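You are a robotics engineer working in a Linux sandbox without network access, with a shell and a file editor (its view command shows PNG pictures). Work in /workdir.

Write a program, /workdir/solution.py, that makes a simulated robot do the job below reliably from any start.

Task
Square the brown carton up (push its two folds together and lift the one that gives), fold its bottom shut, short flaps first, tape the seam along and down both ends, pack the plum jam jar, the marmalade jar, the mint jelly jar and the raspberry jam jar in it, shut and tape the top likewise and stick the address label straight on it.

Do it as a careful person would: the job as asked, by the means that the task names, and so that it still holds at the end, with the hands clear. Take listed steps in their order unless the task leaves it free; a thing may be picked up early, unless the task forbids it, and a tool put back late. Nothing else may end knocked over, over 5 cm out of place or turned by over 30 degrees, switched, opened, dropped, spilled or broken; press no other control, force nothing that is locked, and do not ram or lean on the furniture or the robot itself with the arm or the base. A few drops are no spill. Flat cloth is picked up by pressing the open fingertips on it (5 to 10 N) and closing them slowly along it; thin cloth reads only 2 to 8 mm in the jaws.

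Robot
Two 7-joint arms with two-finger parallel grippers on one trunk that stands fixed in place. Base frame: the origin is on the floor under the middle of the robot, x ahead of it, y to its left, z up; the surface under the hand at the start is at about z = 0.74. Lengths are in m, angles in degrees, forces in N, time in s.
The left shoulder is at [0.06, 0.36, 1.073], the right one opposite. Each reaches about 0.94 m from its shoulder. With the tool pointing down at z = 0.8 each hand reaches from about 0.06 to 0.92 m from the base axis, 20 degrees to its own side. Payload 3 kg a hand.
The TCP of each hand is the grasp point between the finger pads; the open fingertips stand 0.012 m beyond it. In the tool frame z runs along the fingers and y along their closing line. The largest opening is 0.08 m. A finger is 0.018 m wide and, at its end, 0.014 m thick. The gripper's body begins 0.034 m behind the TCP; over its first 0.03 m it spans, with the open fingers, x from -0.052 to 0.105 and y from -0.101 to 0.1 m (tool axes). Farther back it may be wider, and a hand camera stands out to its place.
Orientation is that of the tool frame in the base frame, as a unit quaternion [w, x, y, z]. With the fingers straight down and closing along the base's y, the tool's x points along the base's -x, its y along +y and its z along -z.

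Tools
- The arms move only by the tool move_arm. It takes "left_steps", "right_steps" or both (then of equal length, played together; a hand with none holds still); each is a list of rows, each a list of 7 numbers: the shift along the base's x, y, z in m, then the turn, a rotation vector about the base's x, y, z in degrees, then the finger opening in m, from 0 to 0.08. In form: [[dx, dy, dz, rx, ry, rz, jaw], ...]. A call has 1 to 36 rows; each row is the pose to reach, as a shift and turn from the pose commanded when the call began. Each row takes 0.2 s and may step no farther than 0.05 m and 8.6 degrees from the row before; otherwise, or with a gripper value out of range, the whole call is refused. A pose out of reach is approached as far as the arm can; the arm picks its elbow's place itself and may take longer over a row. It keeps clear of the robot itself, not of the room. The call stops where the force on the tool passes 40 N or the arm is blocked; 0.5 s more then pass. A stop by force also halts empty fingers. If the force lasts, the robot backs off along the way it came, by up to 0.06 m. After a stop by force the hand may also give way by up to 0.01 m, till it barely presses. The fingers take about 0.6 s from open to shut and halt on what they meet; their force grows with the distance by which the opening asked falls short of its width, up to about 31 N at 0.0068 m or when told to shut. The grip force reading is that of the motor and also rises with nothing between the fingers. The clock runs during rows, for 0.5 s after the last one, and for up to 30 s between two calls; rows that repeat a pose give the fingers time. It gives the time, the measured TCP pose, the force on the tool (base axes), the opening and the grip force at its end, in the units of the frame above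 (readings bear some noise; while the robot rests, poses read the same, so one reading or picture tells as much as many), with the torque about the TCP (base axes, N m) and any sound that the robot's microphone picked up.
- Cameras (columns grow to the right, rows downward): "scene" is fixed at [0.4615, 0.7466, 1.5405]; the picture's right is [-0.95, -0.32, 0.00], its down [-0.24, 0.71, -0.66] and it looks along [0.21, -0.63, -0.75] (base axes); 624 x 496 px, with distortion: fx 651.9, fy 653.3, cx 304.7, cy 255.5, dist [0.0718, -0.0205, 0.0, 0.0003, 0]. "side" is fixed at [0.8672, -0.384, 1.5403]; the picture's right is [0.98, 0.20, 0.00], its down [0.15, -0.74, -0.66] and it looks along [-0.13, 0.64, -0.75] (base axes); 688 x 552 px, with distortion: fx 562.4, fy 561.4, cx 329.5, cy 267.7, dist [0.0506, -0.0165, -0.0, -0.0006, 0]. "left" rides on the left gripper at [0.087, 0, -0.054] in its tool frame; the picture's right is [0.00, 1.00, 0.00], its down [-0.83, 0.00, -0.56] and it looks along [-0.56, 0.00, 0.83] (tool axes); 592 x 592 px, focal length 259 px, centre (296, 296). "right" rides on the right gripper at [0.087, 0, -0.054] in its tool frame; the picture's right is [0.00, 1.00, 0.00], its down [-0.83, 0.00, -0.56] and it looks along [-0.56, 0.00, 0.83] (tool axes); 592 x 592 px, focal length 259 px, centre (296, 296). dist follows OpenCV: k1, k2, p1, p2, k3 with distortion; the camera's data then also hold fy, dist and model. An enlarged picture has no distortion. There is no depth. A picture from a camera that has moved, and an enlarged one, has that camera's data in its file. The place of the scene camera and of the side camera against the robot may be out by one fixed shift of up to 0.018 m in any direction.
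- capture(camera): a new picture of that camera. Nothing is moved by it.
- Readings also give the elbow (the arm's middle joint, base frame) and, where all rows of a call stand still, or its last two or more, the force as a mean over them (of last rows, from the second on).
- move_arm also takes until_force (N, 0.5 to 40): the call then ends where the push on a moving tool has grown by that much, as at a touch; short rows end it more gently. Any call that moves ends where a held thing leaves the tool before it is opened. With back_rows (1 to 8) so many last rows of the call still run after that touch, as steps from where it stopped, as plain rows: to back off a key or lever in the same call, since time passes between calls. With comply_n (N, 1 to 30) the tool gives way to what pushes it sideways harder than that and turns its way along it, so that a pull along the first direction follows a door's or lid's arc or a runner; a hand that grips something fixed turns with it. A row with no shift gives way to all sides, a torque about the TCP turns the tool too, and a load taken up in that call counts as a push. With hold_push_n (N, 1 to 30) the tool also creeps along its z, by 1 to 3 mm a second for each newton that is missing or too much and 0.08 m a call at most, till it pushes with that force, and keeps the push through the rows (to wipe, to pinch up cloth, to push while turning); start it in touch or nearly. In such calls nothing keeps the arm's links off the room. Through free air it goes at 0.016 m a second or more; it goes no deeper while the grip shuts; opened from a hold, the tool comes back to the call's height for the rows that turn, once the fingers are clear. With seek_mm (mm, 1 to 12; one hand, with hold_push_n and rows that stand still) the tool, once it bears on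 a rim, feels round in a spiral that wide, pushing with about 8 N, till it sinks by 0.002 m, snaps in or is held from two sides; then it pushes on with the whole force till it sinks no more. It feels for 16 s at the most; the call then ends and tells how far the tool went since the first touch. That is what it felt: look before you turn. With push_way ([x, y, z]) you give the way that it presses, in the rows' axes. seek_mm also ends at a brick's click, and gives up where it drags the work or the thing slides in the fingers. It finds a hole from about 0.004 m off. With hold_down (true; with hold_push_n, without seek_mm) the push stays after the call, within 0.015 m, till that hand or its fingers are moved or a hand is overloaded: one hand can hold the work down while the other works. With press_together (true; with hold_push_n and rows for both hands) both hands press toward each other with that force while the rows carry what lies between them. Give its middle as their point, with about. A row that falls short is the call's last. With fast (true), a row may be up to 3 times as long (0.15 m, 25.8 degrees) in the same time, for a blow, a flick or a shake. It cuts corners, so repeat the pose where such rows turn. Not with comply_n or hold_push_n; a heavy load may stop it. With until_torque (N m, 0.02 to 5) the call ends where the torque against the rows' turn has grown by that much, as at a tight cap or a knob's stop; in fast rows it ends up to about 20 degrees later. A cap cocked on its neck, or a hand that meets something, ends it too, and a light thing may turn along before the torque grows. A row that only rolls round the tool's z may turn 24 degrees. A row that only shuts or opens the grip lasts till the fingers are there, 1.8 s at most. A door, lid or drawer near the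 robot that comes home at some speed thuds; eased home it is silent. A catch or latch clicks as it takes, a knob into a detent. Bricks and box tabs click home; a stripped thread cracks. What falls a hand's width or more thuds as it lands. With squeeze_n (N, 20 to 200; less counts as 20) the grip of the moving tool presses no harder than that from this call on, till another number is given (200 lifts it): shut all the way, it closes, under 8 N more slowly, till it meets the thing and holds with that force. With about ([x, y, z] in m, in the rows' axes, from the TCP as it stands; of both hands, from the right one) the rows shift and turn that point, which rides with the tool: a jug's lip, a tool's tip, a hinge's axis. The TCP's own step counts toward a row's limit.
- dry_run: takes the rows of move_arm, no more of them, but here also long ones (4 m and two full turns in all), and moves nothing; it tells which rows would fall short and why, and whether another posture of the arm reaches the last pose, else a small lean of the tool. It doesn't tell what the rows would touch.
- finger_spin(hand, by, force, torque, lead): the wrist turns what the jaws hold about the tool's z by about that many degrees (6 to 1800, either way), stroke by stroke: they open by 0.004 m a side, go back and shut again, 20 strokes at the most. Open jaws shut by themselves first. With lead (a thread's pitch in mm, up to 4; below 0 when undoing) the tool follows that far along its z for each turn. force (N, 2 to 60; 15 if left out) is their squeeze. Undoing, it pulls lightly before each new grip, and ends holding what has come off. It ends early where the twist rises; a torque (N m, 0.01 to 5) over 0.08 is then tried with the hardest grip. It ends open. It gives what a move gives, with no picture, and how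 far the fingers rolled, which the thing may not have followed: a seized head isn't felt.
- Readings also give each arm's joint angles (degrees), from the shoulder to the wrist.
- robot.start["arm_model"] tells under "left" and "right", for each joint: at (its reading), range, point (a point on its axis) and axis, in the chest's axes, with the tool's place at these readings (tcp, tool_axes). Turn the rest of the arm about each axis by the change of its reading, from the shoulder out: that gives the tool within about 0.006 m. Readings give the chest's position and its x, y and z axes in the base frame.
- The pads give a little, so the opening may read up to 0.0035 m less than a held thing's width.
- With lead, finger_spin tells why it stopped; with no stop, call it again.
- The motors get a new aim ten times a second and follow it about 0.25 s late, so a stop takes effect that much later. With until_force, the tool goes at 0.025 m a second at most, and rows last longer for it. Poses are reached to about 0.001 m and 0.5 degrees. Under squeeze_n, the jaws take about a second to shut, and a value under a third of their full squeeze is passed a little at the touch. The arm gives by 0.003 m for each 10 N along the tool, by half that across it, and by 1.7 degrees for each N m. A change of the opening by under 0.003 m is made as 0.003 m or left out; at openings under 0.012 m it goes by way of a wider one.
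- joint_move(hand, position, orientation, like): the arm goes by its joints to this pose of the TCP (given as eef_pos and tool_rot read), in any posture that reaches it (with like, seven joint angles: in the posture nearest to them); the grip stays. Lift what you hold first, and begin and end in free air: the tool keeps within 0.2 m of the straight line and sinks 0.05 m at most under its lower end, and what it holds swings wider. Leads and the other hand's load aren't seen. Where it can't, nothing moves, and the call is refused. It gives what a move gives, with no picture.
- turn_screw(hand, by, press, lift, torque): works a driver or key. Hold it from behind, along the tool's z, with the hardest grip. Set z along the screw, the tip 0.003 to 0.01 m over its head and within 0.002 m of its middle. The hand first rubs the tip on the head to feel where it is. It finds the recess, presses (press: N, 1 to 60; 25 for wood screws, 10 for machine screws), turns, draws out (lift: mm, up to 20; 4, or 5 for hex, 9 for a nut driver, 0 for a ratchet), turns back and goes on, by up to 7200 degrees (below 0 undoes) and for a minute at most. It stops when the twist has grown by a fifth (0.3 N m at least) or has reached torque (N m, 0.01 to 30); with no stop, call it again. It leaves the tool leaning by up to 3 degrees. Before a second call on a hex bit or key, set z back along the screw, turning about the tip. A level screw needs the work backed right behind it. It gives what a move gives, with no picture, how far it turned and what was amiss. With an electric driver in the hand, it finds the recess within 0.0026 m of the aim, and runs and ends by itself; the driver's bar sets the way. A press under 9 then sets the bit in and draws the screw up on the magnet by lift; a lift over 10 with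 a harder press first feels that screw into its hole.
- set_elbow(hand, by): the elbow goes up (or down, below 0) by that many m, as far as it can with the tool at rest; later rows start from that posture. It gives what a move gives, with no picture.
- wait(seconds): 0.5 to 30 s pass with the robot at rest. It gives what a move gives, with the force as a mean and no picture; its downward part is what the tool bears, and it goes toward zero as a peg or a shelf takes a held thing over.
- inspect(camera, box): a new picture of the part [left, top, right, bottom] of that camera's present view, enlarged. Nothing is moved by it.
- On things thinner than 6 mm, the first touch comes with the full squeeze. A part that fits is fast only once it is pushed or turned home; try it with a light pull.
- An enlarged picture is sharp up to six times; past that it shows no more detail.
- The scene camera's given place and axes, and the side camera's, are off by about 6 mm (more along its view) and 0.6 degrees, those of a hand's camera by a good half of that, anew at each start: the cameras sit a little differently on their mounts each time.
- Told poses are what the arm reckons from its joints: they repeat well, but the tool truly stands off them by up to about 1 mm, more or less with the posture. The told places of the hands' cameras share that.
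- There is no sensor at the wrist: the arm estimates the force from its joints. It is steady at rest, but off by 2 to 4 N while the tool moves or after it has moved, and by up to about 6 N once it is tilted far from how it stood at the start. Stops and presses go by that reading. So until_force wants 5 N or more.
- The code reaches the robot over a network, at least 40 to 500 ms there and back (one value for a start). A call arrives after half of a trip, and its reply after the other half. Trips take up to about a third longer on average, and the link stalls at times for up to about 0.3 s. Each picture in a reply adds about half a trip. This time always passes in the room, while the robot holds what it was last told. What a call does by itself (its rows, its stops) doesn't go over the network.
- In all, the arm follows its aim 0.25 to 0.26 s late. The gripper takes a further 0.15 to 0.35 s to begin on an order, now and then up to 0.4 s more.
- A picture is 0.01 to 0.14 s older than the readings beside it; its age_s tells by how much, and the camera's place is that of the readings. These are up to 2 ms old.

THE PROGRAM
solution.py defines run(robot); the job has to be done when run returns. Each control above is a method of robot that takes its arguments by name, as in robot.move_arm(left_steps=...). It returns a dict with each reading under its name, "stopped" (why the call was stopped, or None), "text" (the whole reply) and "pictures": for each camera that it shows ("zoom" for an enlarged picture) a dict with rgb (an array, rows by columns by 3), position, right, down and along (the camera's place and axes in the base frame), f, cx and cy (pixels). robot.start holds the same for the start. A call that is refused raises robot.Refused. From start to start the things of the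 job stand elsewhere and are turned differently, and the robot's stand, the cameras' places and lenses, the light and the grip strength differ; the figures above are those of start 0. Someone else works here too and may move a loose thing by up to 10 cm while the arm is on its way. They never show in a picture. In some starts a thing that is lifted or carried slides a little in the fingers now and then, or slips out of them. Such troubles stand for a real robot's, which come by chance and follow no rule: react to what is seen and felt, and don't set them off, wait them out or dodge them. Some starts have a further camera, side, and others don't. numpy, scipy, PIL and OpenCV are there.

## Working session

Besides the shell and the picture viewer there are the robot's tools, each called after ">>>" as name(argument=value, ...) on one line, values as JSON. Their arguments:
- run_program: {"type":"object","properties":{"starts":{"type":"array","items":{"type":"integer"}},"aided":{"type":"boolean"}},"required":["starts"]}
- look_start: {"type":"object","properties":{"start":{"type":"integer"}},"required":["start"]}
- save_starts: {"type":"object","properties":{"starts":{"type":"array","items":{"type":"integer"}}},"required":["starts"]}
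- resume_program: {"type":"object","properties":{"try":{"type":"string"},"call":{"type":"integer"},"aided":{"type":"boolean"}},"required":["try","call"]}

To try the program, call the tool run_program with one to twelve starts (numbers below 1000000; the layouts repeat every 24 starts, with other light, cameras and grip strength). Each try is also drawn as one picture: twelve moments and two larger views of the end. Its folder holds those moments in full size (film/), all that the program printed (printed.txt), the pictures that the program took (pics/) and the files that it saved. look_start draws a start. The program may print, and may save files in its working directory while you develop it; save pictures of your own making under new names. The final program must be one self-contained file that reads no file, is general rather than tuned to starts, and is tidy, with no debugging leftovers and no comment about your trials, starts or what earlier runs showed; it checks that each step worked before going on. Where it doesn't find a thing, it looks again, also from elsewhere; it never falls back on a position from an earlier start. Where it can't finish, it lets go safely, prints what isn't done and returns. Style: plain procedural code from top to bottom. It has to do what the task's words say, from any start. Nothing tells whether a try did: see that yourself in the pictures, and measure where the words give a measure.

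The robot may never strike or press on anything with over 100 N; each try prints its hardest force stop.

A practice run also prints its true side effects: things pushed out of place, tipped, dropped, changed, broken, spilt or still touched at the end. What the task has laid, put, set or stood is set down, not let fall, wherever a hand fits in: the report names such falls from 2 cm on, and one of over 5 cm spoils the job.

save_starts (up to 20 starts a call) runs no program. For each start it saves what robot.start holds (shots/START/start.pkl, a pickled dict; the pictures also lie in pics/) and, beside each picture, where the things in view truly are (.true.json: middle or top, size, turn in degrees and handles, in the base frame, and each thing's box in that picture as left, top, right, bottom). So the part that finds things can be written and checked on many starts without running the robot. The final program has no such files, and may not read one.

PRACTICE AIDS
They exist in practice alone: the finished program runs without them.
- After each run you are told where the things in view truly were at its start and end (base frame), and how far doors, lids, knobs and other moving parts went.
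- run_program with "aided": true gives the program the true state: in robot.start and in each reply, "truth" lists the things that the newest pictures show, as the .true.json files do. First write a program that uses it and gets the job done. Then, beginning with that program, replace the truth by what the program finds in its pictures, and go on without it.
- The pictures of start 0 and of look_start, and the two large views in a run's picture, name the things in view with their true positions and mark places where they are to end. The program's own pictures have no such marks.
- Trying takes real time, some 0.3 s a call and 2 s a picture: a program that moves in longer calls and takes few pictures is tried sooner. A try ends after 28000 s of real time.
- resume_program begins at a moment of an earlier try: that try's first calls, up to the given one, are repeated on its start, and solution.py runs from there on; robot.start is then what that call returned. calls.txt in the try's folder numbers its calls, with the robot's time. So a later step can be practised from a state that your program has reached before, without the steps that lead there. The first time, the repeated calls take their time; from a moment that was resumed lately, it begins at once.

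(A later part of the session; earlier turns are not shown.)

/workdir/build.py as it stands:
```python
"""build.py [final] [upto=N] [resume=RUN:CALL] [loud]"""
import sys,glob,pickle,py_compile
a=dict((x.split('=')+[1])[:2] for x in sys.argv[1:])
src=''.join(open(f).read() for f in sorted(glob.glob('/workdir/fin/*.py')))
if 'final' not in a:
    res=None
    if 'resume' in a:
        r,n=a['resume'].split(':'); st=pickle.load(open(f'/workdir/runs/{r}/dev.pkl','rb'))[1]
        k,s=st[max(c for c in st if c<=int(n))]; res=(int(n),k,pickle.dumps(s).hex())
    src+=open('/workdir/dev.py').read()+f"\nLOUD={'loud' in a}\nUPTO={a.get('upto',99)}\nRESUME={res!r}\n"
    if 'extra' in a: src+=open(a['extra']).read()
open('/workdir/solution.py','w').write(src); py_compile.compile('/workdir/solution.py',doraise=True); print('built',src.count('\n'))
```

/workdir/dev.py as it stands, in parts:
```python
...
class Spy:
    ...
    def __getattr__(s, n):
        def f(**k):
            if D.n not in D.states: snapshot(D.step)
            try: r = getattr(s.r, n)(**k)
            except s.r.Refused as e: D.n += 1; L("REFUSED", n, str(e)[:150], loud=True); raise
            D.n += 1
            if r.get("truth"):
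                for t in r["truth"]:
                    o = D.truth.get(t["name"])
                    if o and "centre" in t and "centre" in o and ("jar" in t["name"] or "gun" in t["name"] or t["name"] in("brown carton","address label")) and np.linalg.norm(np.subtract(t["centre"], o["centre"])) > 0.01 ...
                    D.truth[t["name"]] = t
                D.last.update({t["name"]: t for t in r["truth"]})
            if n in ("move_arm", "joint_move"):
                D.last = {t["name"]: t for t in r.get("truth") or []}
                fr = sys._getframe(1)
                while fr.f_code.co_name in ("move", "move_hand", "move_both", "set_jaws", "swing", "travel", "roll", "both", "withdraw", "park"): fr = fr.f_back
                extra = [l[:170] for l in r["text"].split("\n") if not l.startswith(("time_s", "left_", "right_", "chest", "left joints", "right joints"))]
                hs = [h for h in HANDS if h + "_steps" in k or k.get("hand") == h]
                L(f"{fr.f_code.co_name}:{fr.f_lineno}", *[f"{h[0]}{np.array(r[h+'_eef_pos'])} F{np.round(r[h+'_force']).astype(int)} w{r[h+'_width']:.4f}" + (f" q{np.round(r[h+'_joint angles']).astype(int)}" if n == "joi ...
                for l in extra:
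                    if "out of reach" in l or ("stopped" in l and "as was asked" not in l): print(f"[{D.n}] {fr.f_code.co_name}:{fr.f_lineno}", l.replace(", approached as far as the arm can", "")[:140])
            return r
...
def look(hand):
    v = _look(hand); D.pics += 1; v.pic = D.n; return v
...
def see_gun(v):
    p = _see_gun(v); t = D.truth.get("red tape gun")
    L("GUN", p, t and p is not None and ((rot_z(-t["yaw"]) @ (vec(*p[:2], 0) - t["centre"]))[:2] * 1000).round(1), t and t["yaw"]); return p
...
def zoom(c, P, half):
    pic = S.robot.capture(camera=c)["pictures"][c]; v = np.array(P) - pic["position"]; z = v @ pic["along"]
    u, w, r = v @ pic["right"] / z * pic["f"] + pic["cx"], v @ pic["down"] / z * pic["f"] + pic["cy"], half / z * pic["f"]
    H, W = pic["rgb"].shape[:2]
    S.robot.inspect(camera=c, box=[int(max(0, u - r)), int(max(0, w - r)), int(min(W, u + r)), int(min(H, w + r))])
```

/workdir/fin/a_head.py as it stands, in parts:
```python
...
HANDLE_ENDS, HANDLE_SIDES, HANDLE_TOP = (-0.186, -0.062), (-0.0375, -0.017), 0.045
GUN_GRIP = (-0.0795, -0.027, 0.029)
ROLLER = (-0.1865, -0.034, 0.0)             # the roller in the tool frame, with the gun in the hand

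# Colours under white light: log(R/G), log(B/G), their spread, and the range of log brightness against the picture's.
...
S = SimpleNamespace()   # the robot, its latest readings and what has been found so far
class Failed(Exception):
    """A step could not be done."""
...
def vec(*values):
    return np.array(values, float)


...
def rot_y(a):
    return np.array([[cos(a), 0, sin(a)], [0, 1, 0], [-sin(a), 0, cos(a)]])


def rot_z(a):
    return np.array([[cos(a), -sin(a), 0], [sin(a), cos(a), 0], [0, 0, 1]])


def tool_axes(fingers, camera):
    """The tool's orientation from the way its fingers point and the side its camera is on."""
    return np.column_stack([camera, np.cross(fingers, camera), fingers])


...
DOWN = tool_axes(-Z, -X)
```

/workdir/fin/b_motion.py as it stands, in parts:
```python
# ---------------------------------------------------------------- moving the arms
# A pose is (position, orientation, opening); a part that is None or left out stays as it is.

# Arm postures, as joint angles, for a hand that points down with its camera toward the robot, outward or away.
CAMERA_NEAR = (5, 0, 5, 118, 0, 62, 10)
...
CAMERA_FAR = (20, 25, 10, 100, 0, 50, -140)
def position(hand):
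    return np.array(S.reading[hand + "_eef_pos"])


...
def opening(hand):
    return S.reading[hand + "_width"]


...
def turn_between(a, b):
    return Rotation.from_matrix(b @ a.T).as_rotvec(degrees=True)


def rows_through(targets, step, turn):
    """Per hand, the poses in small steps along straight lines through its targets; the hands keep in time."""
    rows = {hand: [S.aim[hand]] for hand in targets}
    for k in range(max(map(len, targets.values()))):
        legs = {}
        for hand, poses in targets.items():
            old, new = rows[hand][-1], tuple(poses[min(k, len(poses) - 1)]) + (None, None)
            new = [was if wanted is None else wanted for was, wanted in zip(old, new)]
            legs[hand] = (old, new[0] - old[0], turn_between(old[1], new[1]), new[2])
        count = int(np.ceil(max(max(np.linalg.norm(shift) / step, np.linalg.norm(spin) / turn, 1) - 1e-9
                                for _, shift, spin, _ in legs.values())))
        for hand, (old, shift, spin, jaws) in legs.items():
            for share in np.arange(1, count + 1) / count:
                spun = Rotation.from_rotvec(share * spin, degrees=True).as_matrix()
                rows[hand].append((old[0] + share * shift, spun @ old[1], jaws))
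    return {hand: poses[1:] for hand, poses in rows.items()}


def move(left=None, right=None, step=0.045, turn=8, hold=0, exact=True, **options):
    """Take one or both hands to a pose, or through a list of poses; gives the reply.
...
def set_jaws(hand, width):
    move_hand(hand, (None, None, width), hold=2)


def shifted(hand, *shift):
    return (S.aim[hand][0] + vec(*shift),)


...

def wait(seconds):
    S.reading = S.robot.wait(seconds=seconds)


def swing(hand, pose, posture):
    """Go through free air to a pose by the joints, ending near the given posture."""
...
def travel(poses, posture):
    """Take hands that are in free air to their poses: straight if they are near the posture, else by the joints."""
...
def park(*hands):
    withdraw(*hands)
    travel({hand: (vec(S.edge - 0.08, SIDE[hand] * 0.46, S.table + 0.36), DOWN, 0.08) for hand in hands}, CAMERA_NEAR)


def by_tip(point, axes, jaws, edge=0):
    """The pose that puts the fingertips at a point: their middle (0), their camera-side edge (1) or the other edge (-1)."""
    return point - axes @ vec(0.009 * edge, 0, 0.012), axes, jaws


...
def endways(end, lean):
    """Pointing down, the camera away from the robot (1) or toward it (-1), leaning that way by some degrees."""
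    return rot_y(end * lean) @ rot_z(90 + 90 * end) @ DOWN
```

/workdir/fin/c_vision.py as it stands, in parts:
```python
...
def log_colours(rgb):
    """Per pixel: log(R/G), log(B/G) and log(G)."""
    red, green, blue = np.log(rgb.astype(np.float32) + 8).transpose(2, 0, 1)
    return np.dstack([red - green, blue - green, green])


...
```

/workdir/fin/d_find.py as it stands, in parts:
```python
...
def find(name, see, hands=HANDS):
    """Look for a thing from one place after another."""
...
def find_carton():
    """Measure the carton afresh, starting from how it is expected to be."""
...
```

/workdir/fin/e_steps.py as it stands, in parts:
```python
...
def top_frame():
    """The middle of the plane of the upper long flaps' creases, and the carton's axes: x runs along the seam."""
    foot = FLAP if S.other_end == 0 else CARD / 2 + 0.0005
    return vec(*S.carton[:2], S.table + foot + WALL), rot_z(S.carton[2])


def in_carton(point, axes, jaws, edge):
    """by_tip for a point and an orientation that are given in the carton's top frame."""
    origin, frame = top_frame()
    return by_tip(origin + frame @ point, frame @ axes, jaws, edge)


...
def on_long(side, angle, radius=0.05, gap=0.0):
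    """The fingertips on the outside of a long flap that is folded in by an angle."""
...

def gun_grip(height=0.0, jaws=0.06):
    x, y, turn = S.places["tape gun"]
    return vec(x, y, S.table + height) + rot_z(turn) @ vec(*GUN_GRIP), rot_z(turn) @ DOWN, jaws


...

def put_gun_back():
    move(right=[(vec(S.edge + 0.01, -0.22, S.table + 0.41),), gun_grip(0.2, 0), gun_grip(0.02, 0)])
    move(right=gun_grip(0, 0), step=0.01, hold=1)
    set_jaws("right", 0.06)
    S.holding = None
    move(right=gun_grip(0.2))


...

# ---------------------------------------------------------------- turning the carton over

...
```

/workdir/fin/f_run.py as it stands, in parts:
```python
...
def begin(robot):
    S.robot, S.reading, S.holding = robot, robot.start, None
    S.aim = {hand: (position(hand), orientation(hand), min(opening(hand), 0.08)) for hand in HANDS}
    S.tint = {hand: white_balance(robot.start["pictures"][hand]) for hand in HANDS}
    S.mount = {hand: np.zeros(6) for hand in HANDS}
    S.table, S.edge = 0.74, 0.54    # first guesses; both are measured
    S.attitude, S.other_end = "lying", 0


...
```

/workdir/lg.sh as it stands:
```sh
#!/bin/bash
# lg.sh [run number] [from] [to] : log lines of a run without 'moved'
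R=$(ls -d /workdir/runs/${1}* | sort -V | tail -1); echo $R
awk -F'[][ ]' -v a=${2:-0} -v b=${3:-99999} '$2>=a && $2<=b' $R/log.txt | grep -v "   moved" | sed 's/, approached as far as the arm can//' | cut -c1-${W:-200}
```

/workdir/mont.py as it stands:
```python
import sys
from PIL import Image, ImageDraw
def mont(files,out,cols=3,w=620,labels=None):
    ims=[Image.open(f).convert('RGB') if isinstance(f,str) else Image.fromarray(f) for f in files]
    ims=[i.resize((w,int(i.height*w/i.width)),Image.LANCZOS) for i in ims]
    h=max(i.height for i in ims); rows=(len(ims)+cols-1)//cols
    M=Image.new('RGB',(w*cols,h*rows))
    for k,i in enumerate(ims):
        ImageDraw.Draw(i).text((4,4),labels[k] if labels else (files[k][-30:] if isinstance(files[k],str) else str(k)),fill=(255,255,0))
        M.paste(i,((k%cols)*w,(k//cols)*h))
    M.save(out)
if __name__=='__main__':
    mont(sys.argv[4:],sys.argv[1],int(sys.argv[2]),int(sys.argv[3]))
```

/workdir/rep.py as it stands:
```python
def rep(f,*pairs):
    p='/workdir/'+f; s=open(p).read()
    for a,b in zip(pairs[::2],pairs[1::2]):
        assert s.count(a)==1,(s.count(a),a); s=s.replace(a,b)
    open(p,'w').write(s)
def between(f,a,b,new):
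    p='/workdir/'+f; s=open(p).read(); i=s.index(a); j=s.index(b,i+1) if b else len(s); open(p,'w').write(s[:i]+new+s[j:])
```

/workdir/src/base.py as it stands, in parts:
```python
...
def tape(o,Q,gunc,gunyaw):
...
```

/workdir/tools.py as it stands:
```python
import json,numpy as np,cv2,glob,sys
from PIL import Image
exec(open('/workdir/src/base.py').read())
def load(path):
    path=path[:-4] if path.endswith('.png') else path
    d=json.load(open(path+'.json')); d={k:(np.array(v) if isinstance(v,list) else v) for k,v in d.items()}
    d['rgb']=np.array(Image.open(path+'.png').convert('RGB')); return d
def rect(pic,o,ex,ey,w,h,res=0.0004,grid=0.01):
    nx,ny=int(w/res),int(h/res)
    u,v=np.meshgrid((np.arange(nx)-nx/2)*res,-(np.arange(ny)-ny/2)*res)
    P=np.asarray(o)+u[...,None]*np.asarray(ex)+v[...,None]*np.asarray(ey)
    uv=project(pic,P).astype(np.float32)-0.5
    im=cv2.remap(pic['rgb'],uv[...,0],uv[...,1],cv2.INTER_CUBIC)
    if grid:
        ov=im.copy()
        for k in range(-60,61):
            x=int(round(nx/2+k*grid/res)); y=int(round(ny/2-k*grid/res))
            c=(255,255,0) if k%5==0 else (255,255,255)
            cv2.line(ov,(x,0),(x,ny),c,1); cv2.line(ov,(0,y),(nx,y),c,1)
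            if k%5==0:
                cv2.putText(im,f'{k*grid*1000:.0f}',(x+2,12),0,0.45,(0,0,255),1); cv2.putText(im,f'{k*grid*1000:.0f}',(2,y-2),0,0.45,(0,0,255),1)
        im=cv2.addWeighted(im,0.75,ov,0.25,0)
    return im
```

View /workdir/v/a.png

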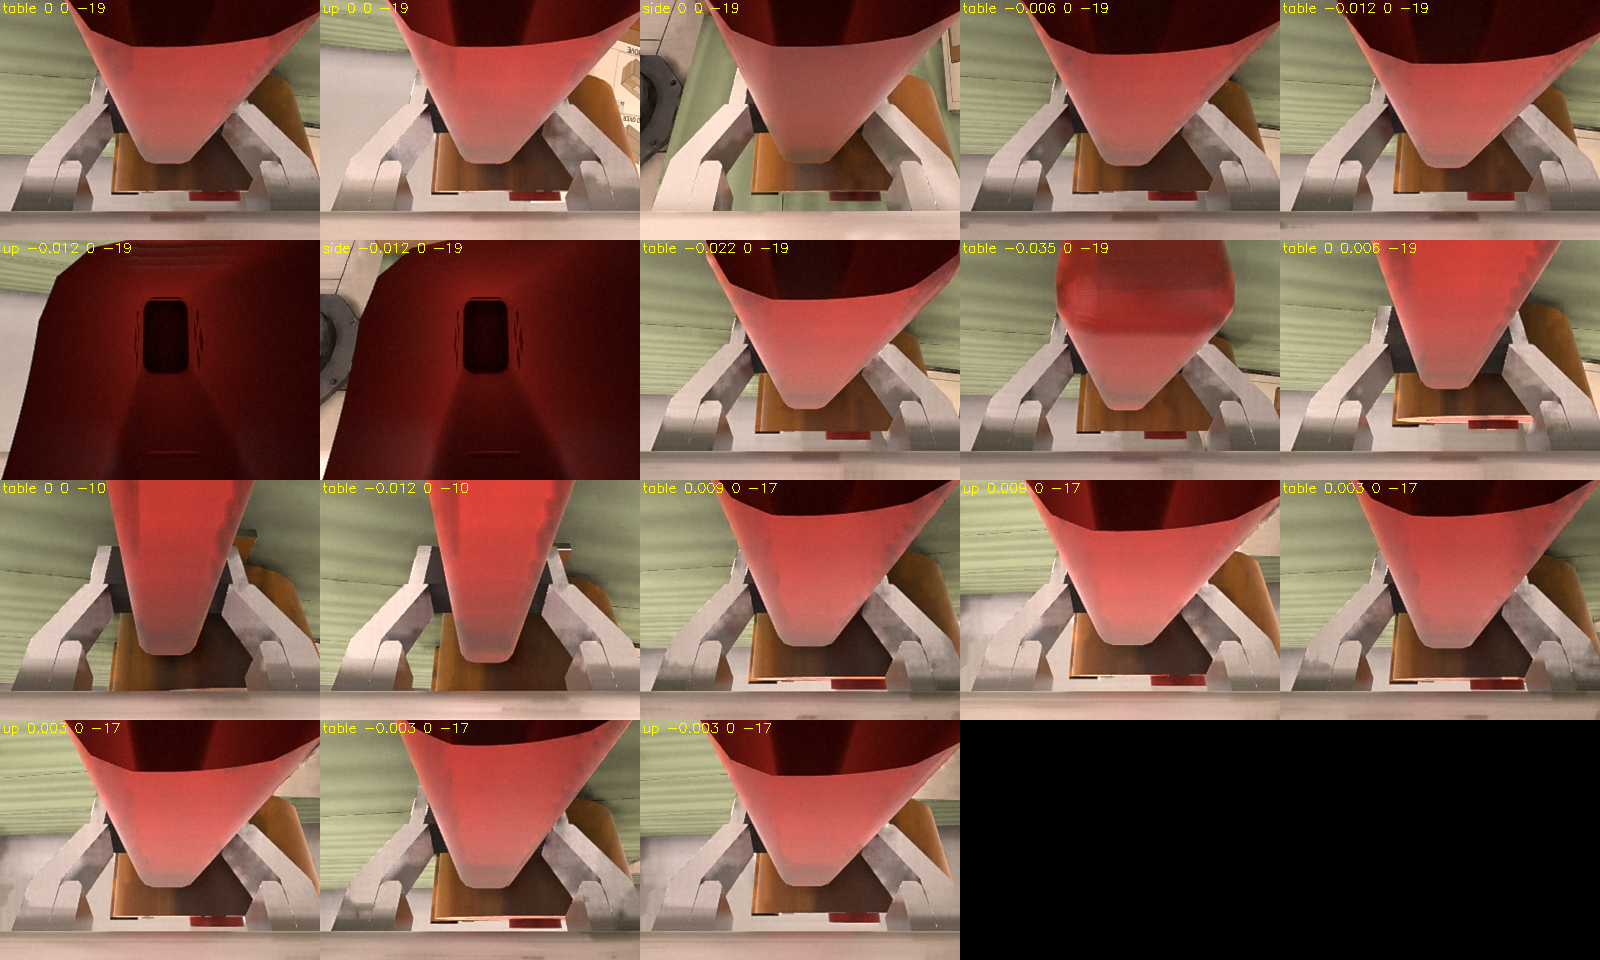

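```bash
cd /workdir; cat > t1.py <<'EOF'
import pickle, numpy as np, cv2
exec(open('fin/a_head.py').read()+open('fin/c_vision.py').read())
for r in ('070','071'):
    data,mount,tint=pickle.load(open(f'runs/{r}_start0/data.pkl','rb'))
    for tag,ahead,dz,tilt,pic,p,R,t in data:
        if tilt==0: continue
        c=np.median(log_colours(pic['rgb'][:400,280:312]),axis=1)-tint['right']
        print(r,tag,ahead,dz,tilt,t['tilt'],c[::40,0].round(1))
EOF
python3 t1.py; cat kin.py | head -50
```

```text
070 table 0 0 -19 0 [1.  1.1 1.2 1.2 1.2 1.3 1.2 1.1 1.2 0.8]
070 up 0 0 -19 1 [1.1 1.1 1.2 1.2 1.3 1.3 1.3 1.3 1.3 0.8]
070 side 0 0 -19 90 [1.2 1.2 1.1 1.1 1.1 1.1 1.1 1.2 1.2 0.5]
070 table -0.006 0 -19 0 [1.  1.  1.2 1.2 1.2 1.3 1.2 1.1 1.  0.8]
070 table -0.012 0 -19 0 [1.2 1.2 1.2 1.2 1.3 1.3 1.4 1.1 1.  1.2]
070 up -0.012 0 -19 22 [-0.1 -0.1 -0.1 -0.1 -0.1 -0.1 -0.1 -0.1  0.9  1.2]
070 side -0.012 0 -19 111 [-0.  -0.1 -0.1 -0.1  0.   0.2  0.2  0.2  1.2  1.2]
070 table -0.022 0 -19 0 [-0.1 -0.1 -0.1  0.7  0.7  0.8  1.4  1.2  0.8  0.6]
070 table -0.035 0 -19 0 [-0.1 -0.1 -0.1 -0.1 -0.1  0.8  0.8  0.8  0.8  0.9]
070 table 0 0.006 -19 0 [1.1 1.2 1.2 1.3 1.4 1.4 1.2 1.  0.9 0.8]
070 table 0 0 -10 0 [1.1 1.1 1.1 1.1 1.1 1.1 1.  1.  1.  0.9]
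070 table -0.012 0 -10 0 [0.5 0.6 1.1 1.1 1.1 1.1 1.  1.  1.  0.9]
071 table 0.009 0 -17 0 [1.1 1.1 1.2 1.3 1.3 1.3 1.2 1.1 1.2 0.8]
071 up 0.009 0 -17 1 [1.2 1.2 1.3 1.3 1.3 1.4 1.4 1.4 1.3 0.8]
071 table 0.003 0 -17 0 [1.1 1.1 1.2 1.1 1.2 1.1 1.2 1.  1.1 0.8]
071 up 0.003 0 -17 1 [1.1 1.1 1.3 1.3 1.3 1.3 1.3 1.3 1.3 0.8]
071 table -0.003 0 -17 0 [1.1 1.1 1.1 1.2 1.2 1.2 1.3 1.1 1.  0.8]
071 up -0.003 0 -17 2 [1.  1.1 1.2 1.2 1.3 1.4 1.3 1.3 1.3 0.7]
import pickle,numpy as np
from tools import *
M=pickle.load(open('/workdir/shots/17/start.pkl','rb'))['arm_model']
CH=A(0,0,1.073)
def _rm(a,t):
    K=np.array([[0,-a[2],a[1]],[a[2],0,-a[0]],[-a[1],a[0],0]]); return np.eye(3)+np.sin(t)*K+(1-np.cos(t))*K@K
MM={h:dict(at=np.array(M[h]['at']),rng=np.array(M[h]['range']),pt=np.array(M[h]['point'])+CH,ax=np.array([unit(a) for a in M[h]['axis']]),tcp=np.array(M[h]['tcp'])+CH,R=Rot.from_matrix(np.array(M[h]['tool_axes']).T).as_matrix()) for h in M}
def fk(h,q):
    m=MM[h]; R=np.eye(3); t=np.zeros(3); P=[];X=[]
    for i in range(7):
        p=R@m['pt'][i]+t; a=R@m['ax'][i]; P.append(p); X.append(a)
        Q=_rm(a,np.radians(q[i]-m['at'][i])); R=Q@R; t=Q@(t-p)+p
    return R@m['tcp']+t,R@m['R'],np.array(P),np.array(X)
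def ik(h,p,R,q,iters=60,centre=0.0):
    m=MM[h]; q=np.array(q,float); mid=m['rng'].mean(1); half=(m['rng'][:,1]-m['rng'][:,0])/2
    for it in range(iters):
        pp,RR,P,X=fk(h,q)
        e=np.r_[p-pp,0.3*Rot.from_matrix(R@RR.T).as_rotvec()]
        if np.linalg.norm(e)<1e-4 and (centre==0 or it>iters//2): break
        J=np.vstack([np.cross(X,pp-P).T,0.3*X.T])
        Ji=J.T@np.linalg.inv(J@J.T+1e-4*np.eye(6))
        d=np.degrees(Ji@e)
        if centre and it<iters//2:
            u=(q-mid)/half; d+=(np.eye(7)-Ji@J)@(-centre*u**5*10)
        s=np.abs(d).max(); d*=min(1,12/s) if s>0 else 1
        q=np.clip(q+d,m['rng'][:,0],m['rng'][:,1])
    pp,RR,P,X=fk(h,q)
    return q,np.linalg.norm(np.r_[p-pp,0.3*Rot.from_matrix(R@RR.T).as_rotvec()])
def margin(h,q): r=MM[h]['rng']; return np.minimum(q-r[:,0],r[:,1]-q).min()
def sols(h,p,R,n=30,seed=0):
    rg=np.random.default_rng(seed); r=MM[h]['rng']; out=[]
    for k in range(n):
        q=rg.uniform(r[:,0],r[:,1])*0.8; q[3]=rg.uniform(50,150)
        q,e=ik(h,p,R,q,80,1.0)
        if e<1e-3 and not any(np.abs(q-o).max()<20 for o in out): out.append(q)
    out.sort(key=lambda q:-margin(h,q))
    return out
def show(h,p,R,n=30,k=6):
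    for q in sols(h,p,R,n)[:k]:
        P=fk(h,q)[2]; print('  ',q.round(0),'m',margin(h,q).round(0),'elbow',P[3].round(2),'wrist',P[4].round(2))
```

```bash
cd /workdir; python3 - <<'EOF'
import json,glob
for s in range(18):
    d={}
    for f in glob.glob(f'shots/{s}/pics/*.true.json'):
        t=json.load(open(f)); t=t if isinstance(t,list) else t.get('things',t)
        for o in t: d[o['name']]=o
    if s==0: print([k for k in d if 'carton' not in k])
    print(s,[(k[:12],d[k].get('centre'),d[k].get('yaw'))+((d[k].get('size'),) if s==0 else ()) for k in d if 'gun' in k or 'board' in k or 'sheet' in k or 'card' in k or 'instr' in k])
EOF
```

```text
['plum jam jar', 'marmalade jar', 'mint jelly jar', 'raspberry jam jar', 'address label']
0 []
1 []
2 []
3 []
4 []
5 []
6 []
7 []
8 []
9 []
10 []
11 []
12 []
13 []
14 []
15 []
16 []
17 []
```

View /workdir/start0/pics/000_side.png

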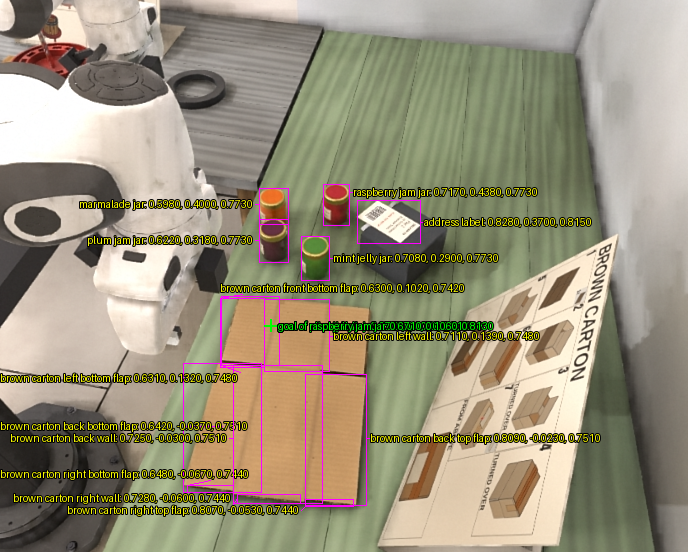

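```bash
cd /workdir; python3 - <<'EOF'
import json,glob,pickle,numpy as np
c=json.load(open('start0/pics/000_side.json')); print(c.keys())
def bp(u,v,z):
    d=np.array(c['along'])+(u-c['cx'])/c['f']*np.array(c['right'])+(v-c['cy'])/c['f']*np.array(c['down']); p=np.array(c['position']); return (p+d*(z-p[2])/d[2]).round(3)
print(bp(381,546,.74),bp(462,316,.74),bp(616,237,1.0),bp(558,545,1.0))
import vt
EOF
sed -n 1,40p vt.py; ls shots/3 shots/3/pics; python3 - <<'EOF'
import pickle,glob
for s in range(18):
    f=f'/workdir/runs/050_start{s}/data.pkl'
    try: d=pickle.load(open(f,'rb'))[1]
    except Exception as e: continue
    t=d['red tape gun'] if isinstance(d,dict) else [o for o in d if 'gun' in o['name']][0]
    print(s,t['centre'],t['yaw'])
EOF
```

```text
dict_keys(['position', 'right', 'down', 'along', 'f', 'cx', 'cy', 'fy', 'dist', 'model', 'age_s'])
[ 0.892 -0.165  0.74 ] [0.979 0.235 0.74 ] [1.139 0.206 1.   ] [ 1.039 -0.204  1.   ]
import pickle,numpy as np,cv2,time,json,sys
from PIL import Image
np.set_printoptions(precision=4,suppress=True,linewidth=170)
exec(open('/workdir/fin/a_head.py').read()); [exec(open(f'/workdir/fin/{n}.py').read(),globals()) for n in('b_motion','c_vision','d_find')]
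def reset(start):
    P=pickle.load(open(f'/workdir/shots/{start}/start.pkl','rb'))['pictures']
    S.table=0.74; S.tint={h:white_balance(P[h]) for h in HANDS}; S.mount={h:np.zeros(6) for h in HANDS}
def draw(view,pieces,k=2,box=None,all_edges=False):
    im=cv2.resize(view.rgb.astype(np.uint8),None,fx=k,fy=k,interpolation=cv2.INTER_CUBIC)
    if pieces is not None:
        w,n,p=outline(view,pieces)
        for q in p: cv2.circle(im,tuple(np.int32(((q+0.5)*k-0.5)*16)),16,(0,0,255),-1,shift=4)
        if box=='auto' and len(p):
            a=np.maximum(p.min(0)-25,0)*k; b=(p.max(0)+25)*k; im=im[int(a[1]):int(b[1]),int(a[0]):int(b[0])]
    return im
def sheet(ims,cols=3,w=520,h=None,out='v/a.png'):
    h=h or w*2//3; T=[]
    for im in ims:
        s=min(w/im.shape[1],h/im.shape[0]); r=cv2.resize(im,None,fx=s,fy=s,interpolation=cv2.INTER_AREA); t=np.zeros((h,w,3),np.uint8); t[:r.shape[0],:r.shape[1]]=r[:h,:w]; T.append(t)
    while len(T)%cols: T.append(T[0]*0)
    Image.fromarray(np.vstack([np.hstack(T[i:i+cols]) for i in range(0,len(T),cols)])).save('/workdir/'+out)
shots/3:
pics
start.pkl

shots/3/pics:
000_left.json
000_left.png
000_left.true.json
000_right.json
000_right.png
000_right.true.json
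000_scene.json
000_scene.png
000_scene.true.json
000_side.json
000_side.png
000_side.true.json
3 [0.745, -0.232, 0.769] -5.0
9 [0.76, -0.223, 0.769] 1.0
10 [0.781, -0.316, 0.769] -13.0
```

```bash
cd /workdir; cat > p1.py <<'EOF'
from rep import *
rep('fin/a_head.py','''GUN_GRIP = (-0.0795, -0.027, 0.029)
ROLLER = (-0.1865, -0.034, 0.0)             # the roller in the tool frame, with the gun in the hand
''','''GUN_GRIP, ROLLER = (-0.0725, -0.027, 0.029), (0.107, -0.061, 0.029)
GUN_TILT = -18      # the hand's lean on the handle at which the tail bears on the camera, so that the gun cannot droop
''')
rep('fin/b_motion.py','''# A pose is (position, orientation, opening); a part that is None or left out stays as it is.
''','''# A pose is (position, orientation, opening); a part that is None or left out stays as it is.
# A fourth part gives the length of the steps by which it is approached.
''','''            old, new = rows[hand][-1], tuple(poses[min(k, len(poses) - 1)]) + (None, None)
            new = [was if wanted is None else wanted for was, wanted in zip(old, new)]
            legs[hand] = (old, new[0] - old[0], turn_between(old[1], new[1]), new[2])
        count = int(np.ceil(max(max(np.linalg.norm(shift) / step, np.linalg.norm(spin) / turn, 1) - 1e-9
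                                for _, shift, spin, _ in legs.values())))
        for hand, (old, shift, spin, jaws) in legs.items():
''','''            old, new = rows[hand][-1], (*poses[min(k, len(poses) - 1)], None, None, None)
            point, axes, jaws, pace = (was if wanted is None else wanted for was, wanted in zip((*old, step), new))
            legs[hand] = (old, point - old[0], turn_between(old[1], axes), jaws, pace)
        count = int(np.ceil(max(max(np.linalg.norm(shift) / pace, np.linalg.norm(spin) / turn, 1) - 1e-9
                                for _, shift, spin, _, pace in legs.values())))
        for hand, (old, shift, spin, jaws, _) in legs.items():
''','''def wait(seconds):''','''def slowly(pose, step=0.01):
    return (*pose, None, None)[:3] + (step,)


def wait(seconds):''')
between('fin/e_steps.py','def gun_grip(','# ---------------------------------------------------------------- turning','''def gun_grip(place, height=0.0, jaws=0.0):
    x, y, turn = place
    return vec(x, y, S.table + height) + rot_z(turn) @ vec(*GUN_GRIP), rot_z(turn) @ rot_y(GUN_TILT) @ DOWN, jaws


def look_at_gun():
    """Find the tape gun, ending with a look from close above it."""
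    for _ in range(5):
        before = S.places["tape gun"]
        travel({"right": (gun_grip(before, 0.14)[0], rot_z(before[2]) @ endways(-1, 10), 0.05)}, CAMERA_NEAR)
        place = see_gun([look("right")])
        S.places["tape gun"] = find("tape gun", see_gun, ["right"]) if place is None else place
        if place is not None and np.linalg.norm(place[:2] - before[:2]) < 0.02:
            return place
    raise Failed("the tape gun cannot be made out")


def grip_gun():
    place = look_at_gun()
    if S.gun_home is None:
        S.gun_home = place
    move(right=[gun_grip(place, 0.06, 0.05), slowly(gun_grip(place, 0, 0.05), 0.015)])
    set_jaws("right", 0)
    if not 0.018 < opening("right") < 0.026:
        raise Failed("the tape gun's handle was missed")
    S.holding = "tape gun"


def check_gun():
    """The handle has to fill the middle of the hand camera's picture."""
    if np.median(look("right").colours[40:120, 280:312, 0]) < 0.6:
        raise Failed("the tape gun has slid in the fingers")


def gun_low(start, end):
    """The way from one pose to another that keeps the gun's lowest point just above the table."""
    poses = rows_through({"right": [start, end]}, 0.04, 7.5)["right"]
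    poses = poses[next(k for k, pose in enumerate(poses) if np.allclose(pose[0], start[0])):]
    return [(vec(*point[:2], S.table + 0.025 + np.abs(axes @ rot_y(-GUN_TILT))[2] @ (0.195, 0.05, 0.029)), axes, 0.0)
            for point, axes, _ in poses]


def put_gun_down(way=()):
    """Lay the gun where it was found."""
    move(right=[*way, *gun_low(way[-1] if way else S.aim["right"], gun_grip(S.gun_home)), slowly(gun_grip(S.gun_home))], hold=1)
    set_jaws("right", 0.05)
    S.holding, S.places["tape gun"] = None, S.gun_home


def roller_at(x, z, pitch=0, yaw=0, y=0.0):
    """The gun on its side, its roller at a place over the seam."""
    origin, frame = top_frame()
    axes = frame @ rot_z(yaw) @ rot_y(pitch) @ tool_axes(Y, Z)
    lever = DOWN @ (vec(*ROLLER) - GUN_GRIP + S.gun_slide * X)
    return origin + frame @ vec(x, y, z) - axes @ lever, axes @ rot_y(GUN_TILT), 0.0


def rolling(step, *path):
    return [slowly(roller_at(*point), step) for point in path]


def tape_far_end():
    """Bring the gun behind the carton, roll it up the far end and set it on the top."""
    low = -0.055 if S.other_end == 0 else -0.042
    S.gun_slide = 0.0
    way = gun_low(S.aim["right"], roller_at(0.03, 0, y=-0.27))
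    way += [(vec(*roller_at(0.135, 0, y=y)[0][:2], way[-1][0][2]),) for y in (-0.13, 0)]
    move(right=way)
    check_gun()
    heard = move(right=[roller_at(0.135, low), *rolling(0.008, (0.107, low), (0.107, low), (0.107, 0.026))])["text"]
    check_gun()
    if "rip" not in heard:
        raise Failed("the tape did not take on the far end")
    move(right=rolling(0.007, (0.096, 0.026), (0.096, 0.012)), hold=1)
    S.gun_slide = np.clip(position("right")[2] - roller_at(0.096, 0.0165)[0][2], -0.003, 0.015)


def tape_near_end():
    """Roll the gun on, round the corner and down the near end, and rock its blade onto the tape."""
    move(right=rolling(0.01, (-0.098, 0.0075), (-0.108, 0.009, -15), (-0.118, 0.007, -55))
         + rolling(0.005, (-0.116, -0.003, -55), (-0.107, -0.006, -55)) + rolling(0.008, (-0.107, -0.053, -55)), turn=6)
    for yaw in (4, 8):
        if "snap" in move(right=rolling(0.01, *((-0.107, -0.053, pitch, yaw) for pitch in (-47, -43, -41, -41))))["text"]:
            break


def lay_tape():
    """Tape the seam from the far end to the near one, while the left hand holds the flaps."""
    def straddle(height, jaws):
        return in_carton(vec(-0.055, 0, height), endways(-1, 35), jaws, 1)

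    ready = straddle(0.13, 0.05)
    park("right")
    swing("left", (ready[0] + 0.03 * Y, ready[1]), (20, 10, -40, 130, 60, 30, -80))
    move(straddle(0.09, 0.05))
    move([straddle(0.045, 0.05), straddle(0.02, 0.035), straddle(-0.005, 0.03)], step=0.012, hold=2)
    grip_gun()
    tape_far_end()
    move(right=rolling(0.01, (0.088, 0.0075), (0.0, 0.0075)))
    move([shifted("left", -0.01, 0, 0.06), shifted("left", -0.01, 0.12, 0.06), on_long(1, 90, 0.03, 0.03),
          slowly(on_long(1, 90, 0.03, -0.007))])
    tape_near_end()
    put_gun_down(rolling(0.015, (-0.135, -0.053, -41)) + [roller_at(-0.135, -0.04, -41, y=-0.16)])


def gun_at_home():
    off = look_at_gun() - S.gun_home
    return np.linalg.norm(off[:2]) < 0.02 and abs(off[2]) < 8


def tape_seam():
    lay_tape()
    if not gun_at_home():
        grip_gun()
        put_gun_down()
    S.gun_home = None
    S.carton[4:8] = 90
    find_carton()
    if S.carton[6:8].min() < 70:
        raise Failed("the tape does not hold the flaps")


''')
rep('fin/f_run.py','''S.attitude, S.other_end = "lying", 0''','''S.attitude, S.other_end, S.gun_home, S.gun_slide = "lying", 0, None, 0.0''','put_gun_back()','put_gun_down()')
rep('dev.py','"roll", "both"','"both"')
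EOF
python3 p1.py
cat > x1.py <<'EOF'
def experiment():
    S.gun_home, S.gun_slide = None, 0.0
    try: tape_seam()
    except Failed as f: print(f); return
    print("slide", S.gun_slide)
    o, f = top_frame()
    zoom("scene", o, 0.14)
    park("left")
    travel({"right": by_tip(o + f @ vec(0.13, 0, 0.06), f @ endways(1, 20), 0.08)}, CAMERA_FAR); look("right")
    park("right")
    travel({"left": by_tip(o + f @ vec(-0.13, 0, 0.06), f @ endways(-1, 20), 0.08)}, CAMERA_NEAR); look("left")
EOF
python3 build.py resume=067_start0:117 extra=x1.py loud
```

```text
built 1456
```

>>> resume_program(try="067_start0", call=117, aided=true)

```text
start 0: the program ran to its end; ended at 364 s after 41 calls; force stops 0; side effects: none; picture: runs/072_start0/film.png
truly, at the start (base frame, m): brown carton middle [0.713, 0.109, 0.742], turned -85.0 degrees; plum jam jar middle [0.622, 0.318, 0.773], turned -85.0 degrees; brown carton inside top [0.671, 0.106, 0.813], turned -85.0 degrees; marmalade jar middle [0.598, 0.4, 0.773], turned -72.0 degrees; mint jelly jar middle [0.708, 0.29, 0.773], turned -81.0 degrees; raspberry jam jar middle [0.717, 0.438, 0.773], turned -62.0 degrees; address label middle [0.828, 0.37, 0.815], turned -121.0 degrees; brown carton back bottom flap middle [0.642, -0.037, 0.751], turned to 0.0 degrees (shut 90.0, open 0.0); brown carton right bottom flap middle [0.648, -0.067, 0.744], turned to -0.0 degrees (shut 90.0, open 0.0); brown carton back wall middle [0.725, -0.03, 0.751], turned to 178.0 degrees (shut 90.0, open 0.0); brown carton right wall middle [0.728, -0.06, 0.744], turned to 2.0 degrees (shut 90.0, open 0.0); brown carton front bottom flap middle [0.63, 0.102, 0.742], turned to 0.0 degrees (shut 90.0,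 open 0.0); brown carton left bottom flap middle [0.631, 0.132, 0.748], turned to 0.0 degrees (shut 90.0, open 0.0); brown carton left wall middle [0.711, 0.139, 0.748], turned to 2.0 degrees (shut 90.0, open 0.0); brown carton back top flap middle [0.809, -0.023, 0.751], turned to 0.0 degrees (shut 90.0, open 0.0); brown carton right top flap middle [0.807, -0.053, 0.744], turned to -0.0 degrees (shut 90.0, open 0.0)
truly, at the end (base frame, m): brown carton middle [0.648, 0.126, 0.859], turned 179.0 degrees; plum jam jar middle [0.622, 0.318, 0.773], turned -85.0 degrees; brown carton inside top [0.647, 0.054, 0.901], turned 179.0 degrees; marmalade jar middle [0.598, 0.4, 0.773], turned -72.0 degrees; mint jelly jar middle [0.708, 0.29, 0.773], turned -81.0 degrees; raspberry jam jar middle [0.717, 0.438, 0.773], turned -62.0 degrees; address label middle [0.828, 0.37, 0.815], turned -121.0 degrees; brown carton right bottom flap middle [0.579, 0.054, 0.903], turned to 90.0 degrees (shut 90.0, open 0.0); brown carton right wall middle [0.543, 0.056, 0.859], turned to 88.7 degrees (shut 90.0, open 0.0); brown carton back bottom flap middle [0.643, 0.018, 0.907], turned to 90.3 degrees (shut 90.0, open 0.0); brown carton front bottom flap middle [0.647, 0.09, 0.907], turned to 90.3 degrees (shut 90.0, open 0.0); brown carton back wall middle [0.642, -0.018, 0.859], turned to 91.3 degrees (shut 90.0, open 0.0); brown carton right top flap middle [0.543, 0.056, 0.779], turned to 0.0 degrees (shut 90.0, open 0.0); brown carton left bottom flap middle [0.711, 0.054, 0.903], turned to 90.0 degrees (shut 90.0, open 0.0); brown carton back top flap middle [0.642, -0.017, 0.775], turned to 0.8 degrees (shut 90.0, open 0.0); brown carton front top flap middle [0.648, 0.125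, 0.775], turned to 0.9 degrees (shut 90.0, open 0.0)
truly, parts that move: brown carton back bottom flap turns from 90 (shut) to 0 (open) degrees: 0 at the start, -89.2 to 90.4 on the way, 90.3 at the end; brown carton right bottom flap turns from 90 (shut) to 0 (open) degrees: -0 at the start, -0.4 to 111.7 on the way, 90 at the end; brown carton back wall turns from 90 (shut) to 0 (open) degrees: 178 at the start, 46.4 to 178 on the way, 91.3 at the end; brown carton right wall turns from 90 (shut) to 0 (open) degrees: 2 at the start, 2 to 133.6 on the way, 88.7 at the end; brown carton front bottom flap turns from 90 (shut) to 0 (open) degrees: 0 at the start, -88.8 to 90.3 on the way, 90.3 at the end; brown carton left bottom flap turns from 90 (shut) to 0 (open) degrees: 0 at the start, 0 to 113.3 on the way, 90 at the end; brown carton left wall turns from 90 (shut) to 0 (open) degrees: 2 at the start, 2 to 133.6 on the way, 88.7 at the end; brown carton back top flap turns from 90 (shut) to 0 (open) degrees: 0 at the start, -1.4 to 1.5 on the way, 0.8 at the end
 -7] w0.0226 heard: rip, rip, rip, rip
[135 320s]    moved red tape gun [0.451, 0.06, 1.012] -3.0 -> [0.451, 0.06, 0.972] -3.0 90
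[135 320s] tape_near_end:1056 r[0.408 0.061 0.984] F[-1  2 -7] w0.0226
[136 322s]    moved red tape gun [0.451, 0.06, 0.972] -3.0 -> [0.481, 0.055, 0.99] 1.0 89
[136 322s] tape_near_end:1059 r[0.442 0.053 1.013] F[-6  1 -4] w0.0229 heard: snap
[137 324s]    moved red tape gun [0.481, 0.055, 0.99] 1.0 -> [0.802, -0.314, 0.769] -9.0 0
[137 324s] put_gun_down:1021 r[ 0.759 -0.325  0.77 ] F[ 1 -1 -3] w0.0218
[138 330s] put_gun_down:1022 r[ 0.759 -0.325  0.769] F[ 2  0 -2] w0.0500
[139 331s] look_at_gun:986 r[ 0.758 -0.324  0.909] F[ 1  1 -2] w0.0500 q[  4  32  -1 100  -2  38  15]
[140 334s] look_at_gun:986 r[ 0.759 -0.324  0.91 ] F[ 0  1 -2] w0.0500
[141 335s] GUN [ 0.836 -0.31  -9.582] [31.9  9.2] -9.0
[142 335s] side_views:604 l[0.644 0.108 1.058] F[-1  2  1] w0.0599 r[ 0.76  -0.325  1.049] F[ 1  0 -2] w0.0500
[143 337s] side_views:604 l[0.644 0.2   1.101] F[1 1 2] w0.0599 r[ 0.646 -0.325  1.101] F[ 0  0 -2] w0.0500
[144 338s] side_views:605 l[0.644 0.244 1.101] F[0 0 2] w0.0599 q[ -1   6   8 108  19  65 -91]
[145 341s] side_views:605 l[0.643 0.244 1.1  ] F[-1  0  2] w0.0799 r[ 0.643 -0.137  1.101] F[ 0  0 -2] w0.0799
[147 345s] FIT standing [0.645 0.054] [-1. 89. 82. 83. 81. 81.] 0.86 T[0.648 0.126 0.859] y179.0 t90 in[0.647, 0.054, 0.901] bbf=90 btf=1 bw=91 fbf=90 ftf=1 lbf=90 lw=89 rbf=90 rw=89
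slide -0.0005999999999997119
[150 345s] experiment:1453 l[0.455 0.46  1.1  ] F[ 0 -1 -1] w0.0799
[151 350s] experiment:1454 r[ 0.729 -0.019  1.024] F[0 1 0] w0.0799 right hand out of reach, approached as far as the arm can: row 8 (row 8: the arm is stretched; short by 0.01 m and 3.0 degrees)
[151] experiment:1454 right hand out of reach: row 8 (row 8: the arm is stretched; short by 0.01 m and 3.0 degrees)
[153 352s] experiment:1455 r[ 0.727 -0.019  1.033] F[ 0  1 -1] w0.0799 right hand out of reach, approached as far as the arm can: row 1 (row 1: the arm is stretched; short by 0.029 m and 0.0 degrees)
[153] experiment:1455 right hand out of reach: row 1 (row 1: the arm is stretched; short by 0.029 m and 0.0 degrees)
[154 354s] experiment:1455 r[ 0.646 -0.2    1.1  ] F[ 1  0 -1] w0.0799
[155 356s] experiment:1455 r[ 0.456 -0.461  1.1  ] F[ 1 -1 -1] w0.0799 q[-17 -26   2 140   1  65 -15]
[156 360s] experiment:1455 r[ 0.456 -0.459  1.099] F[ 1 -1 -1] w0.0799
[157 360s] experiment:1456 l[0.511 0.056 0.978] F[-1  0  1] w0.0799
[158 363s] END
```

```bash
cd /workdir; W=170 ./lg.sh 072 117 137; python3 mont.py v/a.png 3 520 $(ls runs/072_start0/pics/*.png | tail -9 | grep -v scene | tail -5)
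```

```text
/workdir/runs/072_start0
[118 271s] lay_tape:1069 r[ 0.644 -0.2    1.1  ] F[ 1  0 -2] w0.0795
[119 272s] lay_tape:1069 r[ 0.456 -0.459  1.1  ] F[ 0  0 -2] w0.0795
[120 276s] lay_tape:1070 l[0.589 0.086 1.052] F[-1  1  0] w0.0799 q[120  12 -93 134 -16  16  43]
[121 280s] lay_tape:1071 l[0.589 0.056 1.013] F[-1  2  0] w0.0500
[122 281s] lay_tape:1072 l[0.589 0.055 0.923] F[-3  3 14] w0.0292
[123 284s] look_at_gun:986 r[ 0.757 -0.322  0.909] F[ 0  0 -2] w0.0496
[124 288s] GUN [ 0.835 -0.31  -9.834] [32.3 10.7] -10.0
[125 288s] grip_gun:998 r[ 0.759 -0.324  0.77 ] F[ 0  0 -2] w0.0496
[126 290s] grip_gun:999 r[ 0.759 -0.325  0.77 ] F[-1  0 -1] w0.0218
[127 292s] tape_far_end:1044 r[0.812 0.049 0.96 ] F[ 2  2 -6] w0.0218
[129 298s] tape_far_end:1046 r[0.784 0.049 1.113] F[ 2  1 -8] w0.0218 heard: rip
[131 302s] tape_far_end:1050 r[0.774 0.049 1.103] F[2 0 2] w0.0218 heard: rip
[132 304s] lay_tape:1075 r[0.678 0.051 1.103] F[ 3  2 11] w0.0218 heard: rip, rip
[133 307s] lay_tape:1076 l[0.644 0.108 0.924] F[-2 -1 14] w0.0599 heard: rip
[134 312s] tape_near_end:1056 r[0.408 0.061 1.024] F[-3  2 -7] w0.0226 heard: rip, rip, rip, rip
[135 320s] tape_near_end:1056 r[0.408 0.061 0.984] F[-1  2 -7] w0.0226
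[136 322s] tape_near_end:1059 r[0.442 0.053 1.013] F[-6  1 -4] w0.0229 heard: snap
[137 324s] put_gun_down:1021 r[ 0.759 -0.325  0.77 ] F[ 1 -1 -3] w0.0218
```

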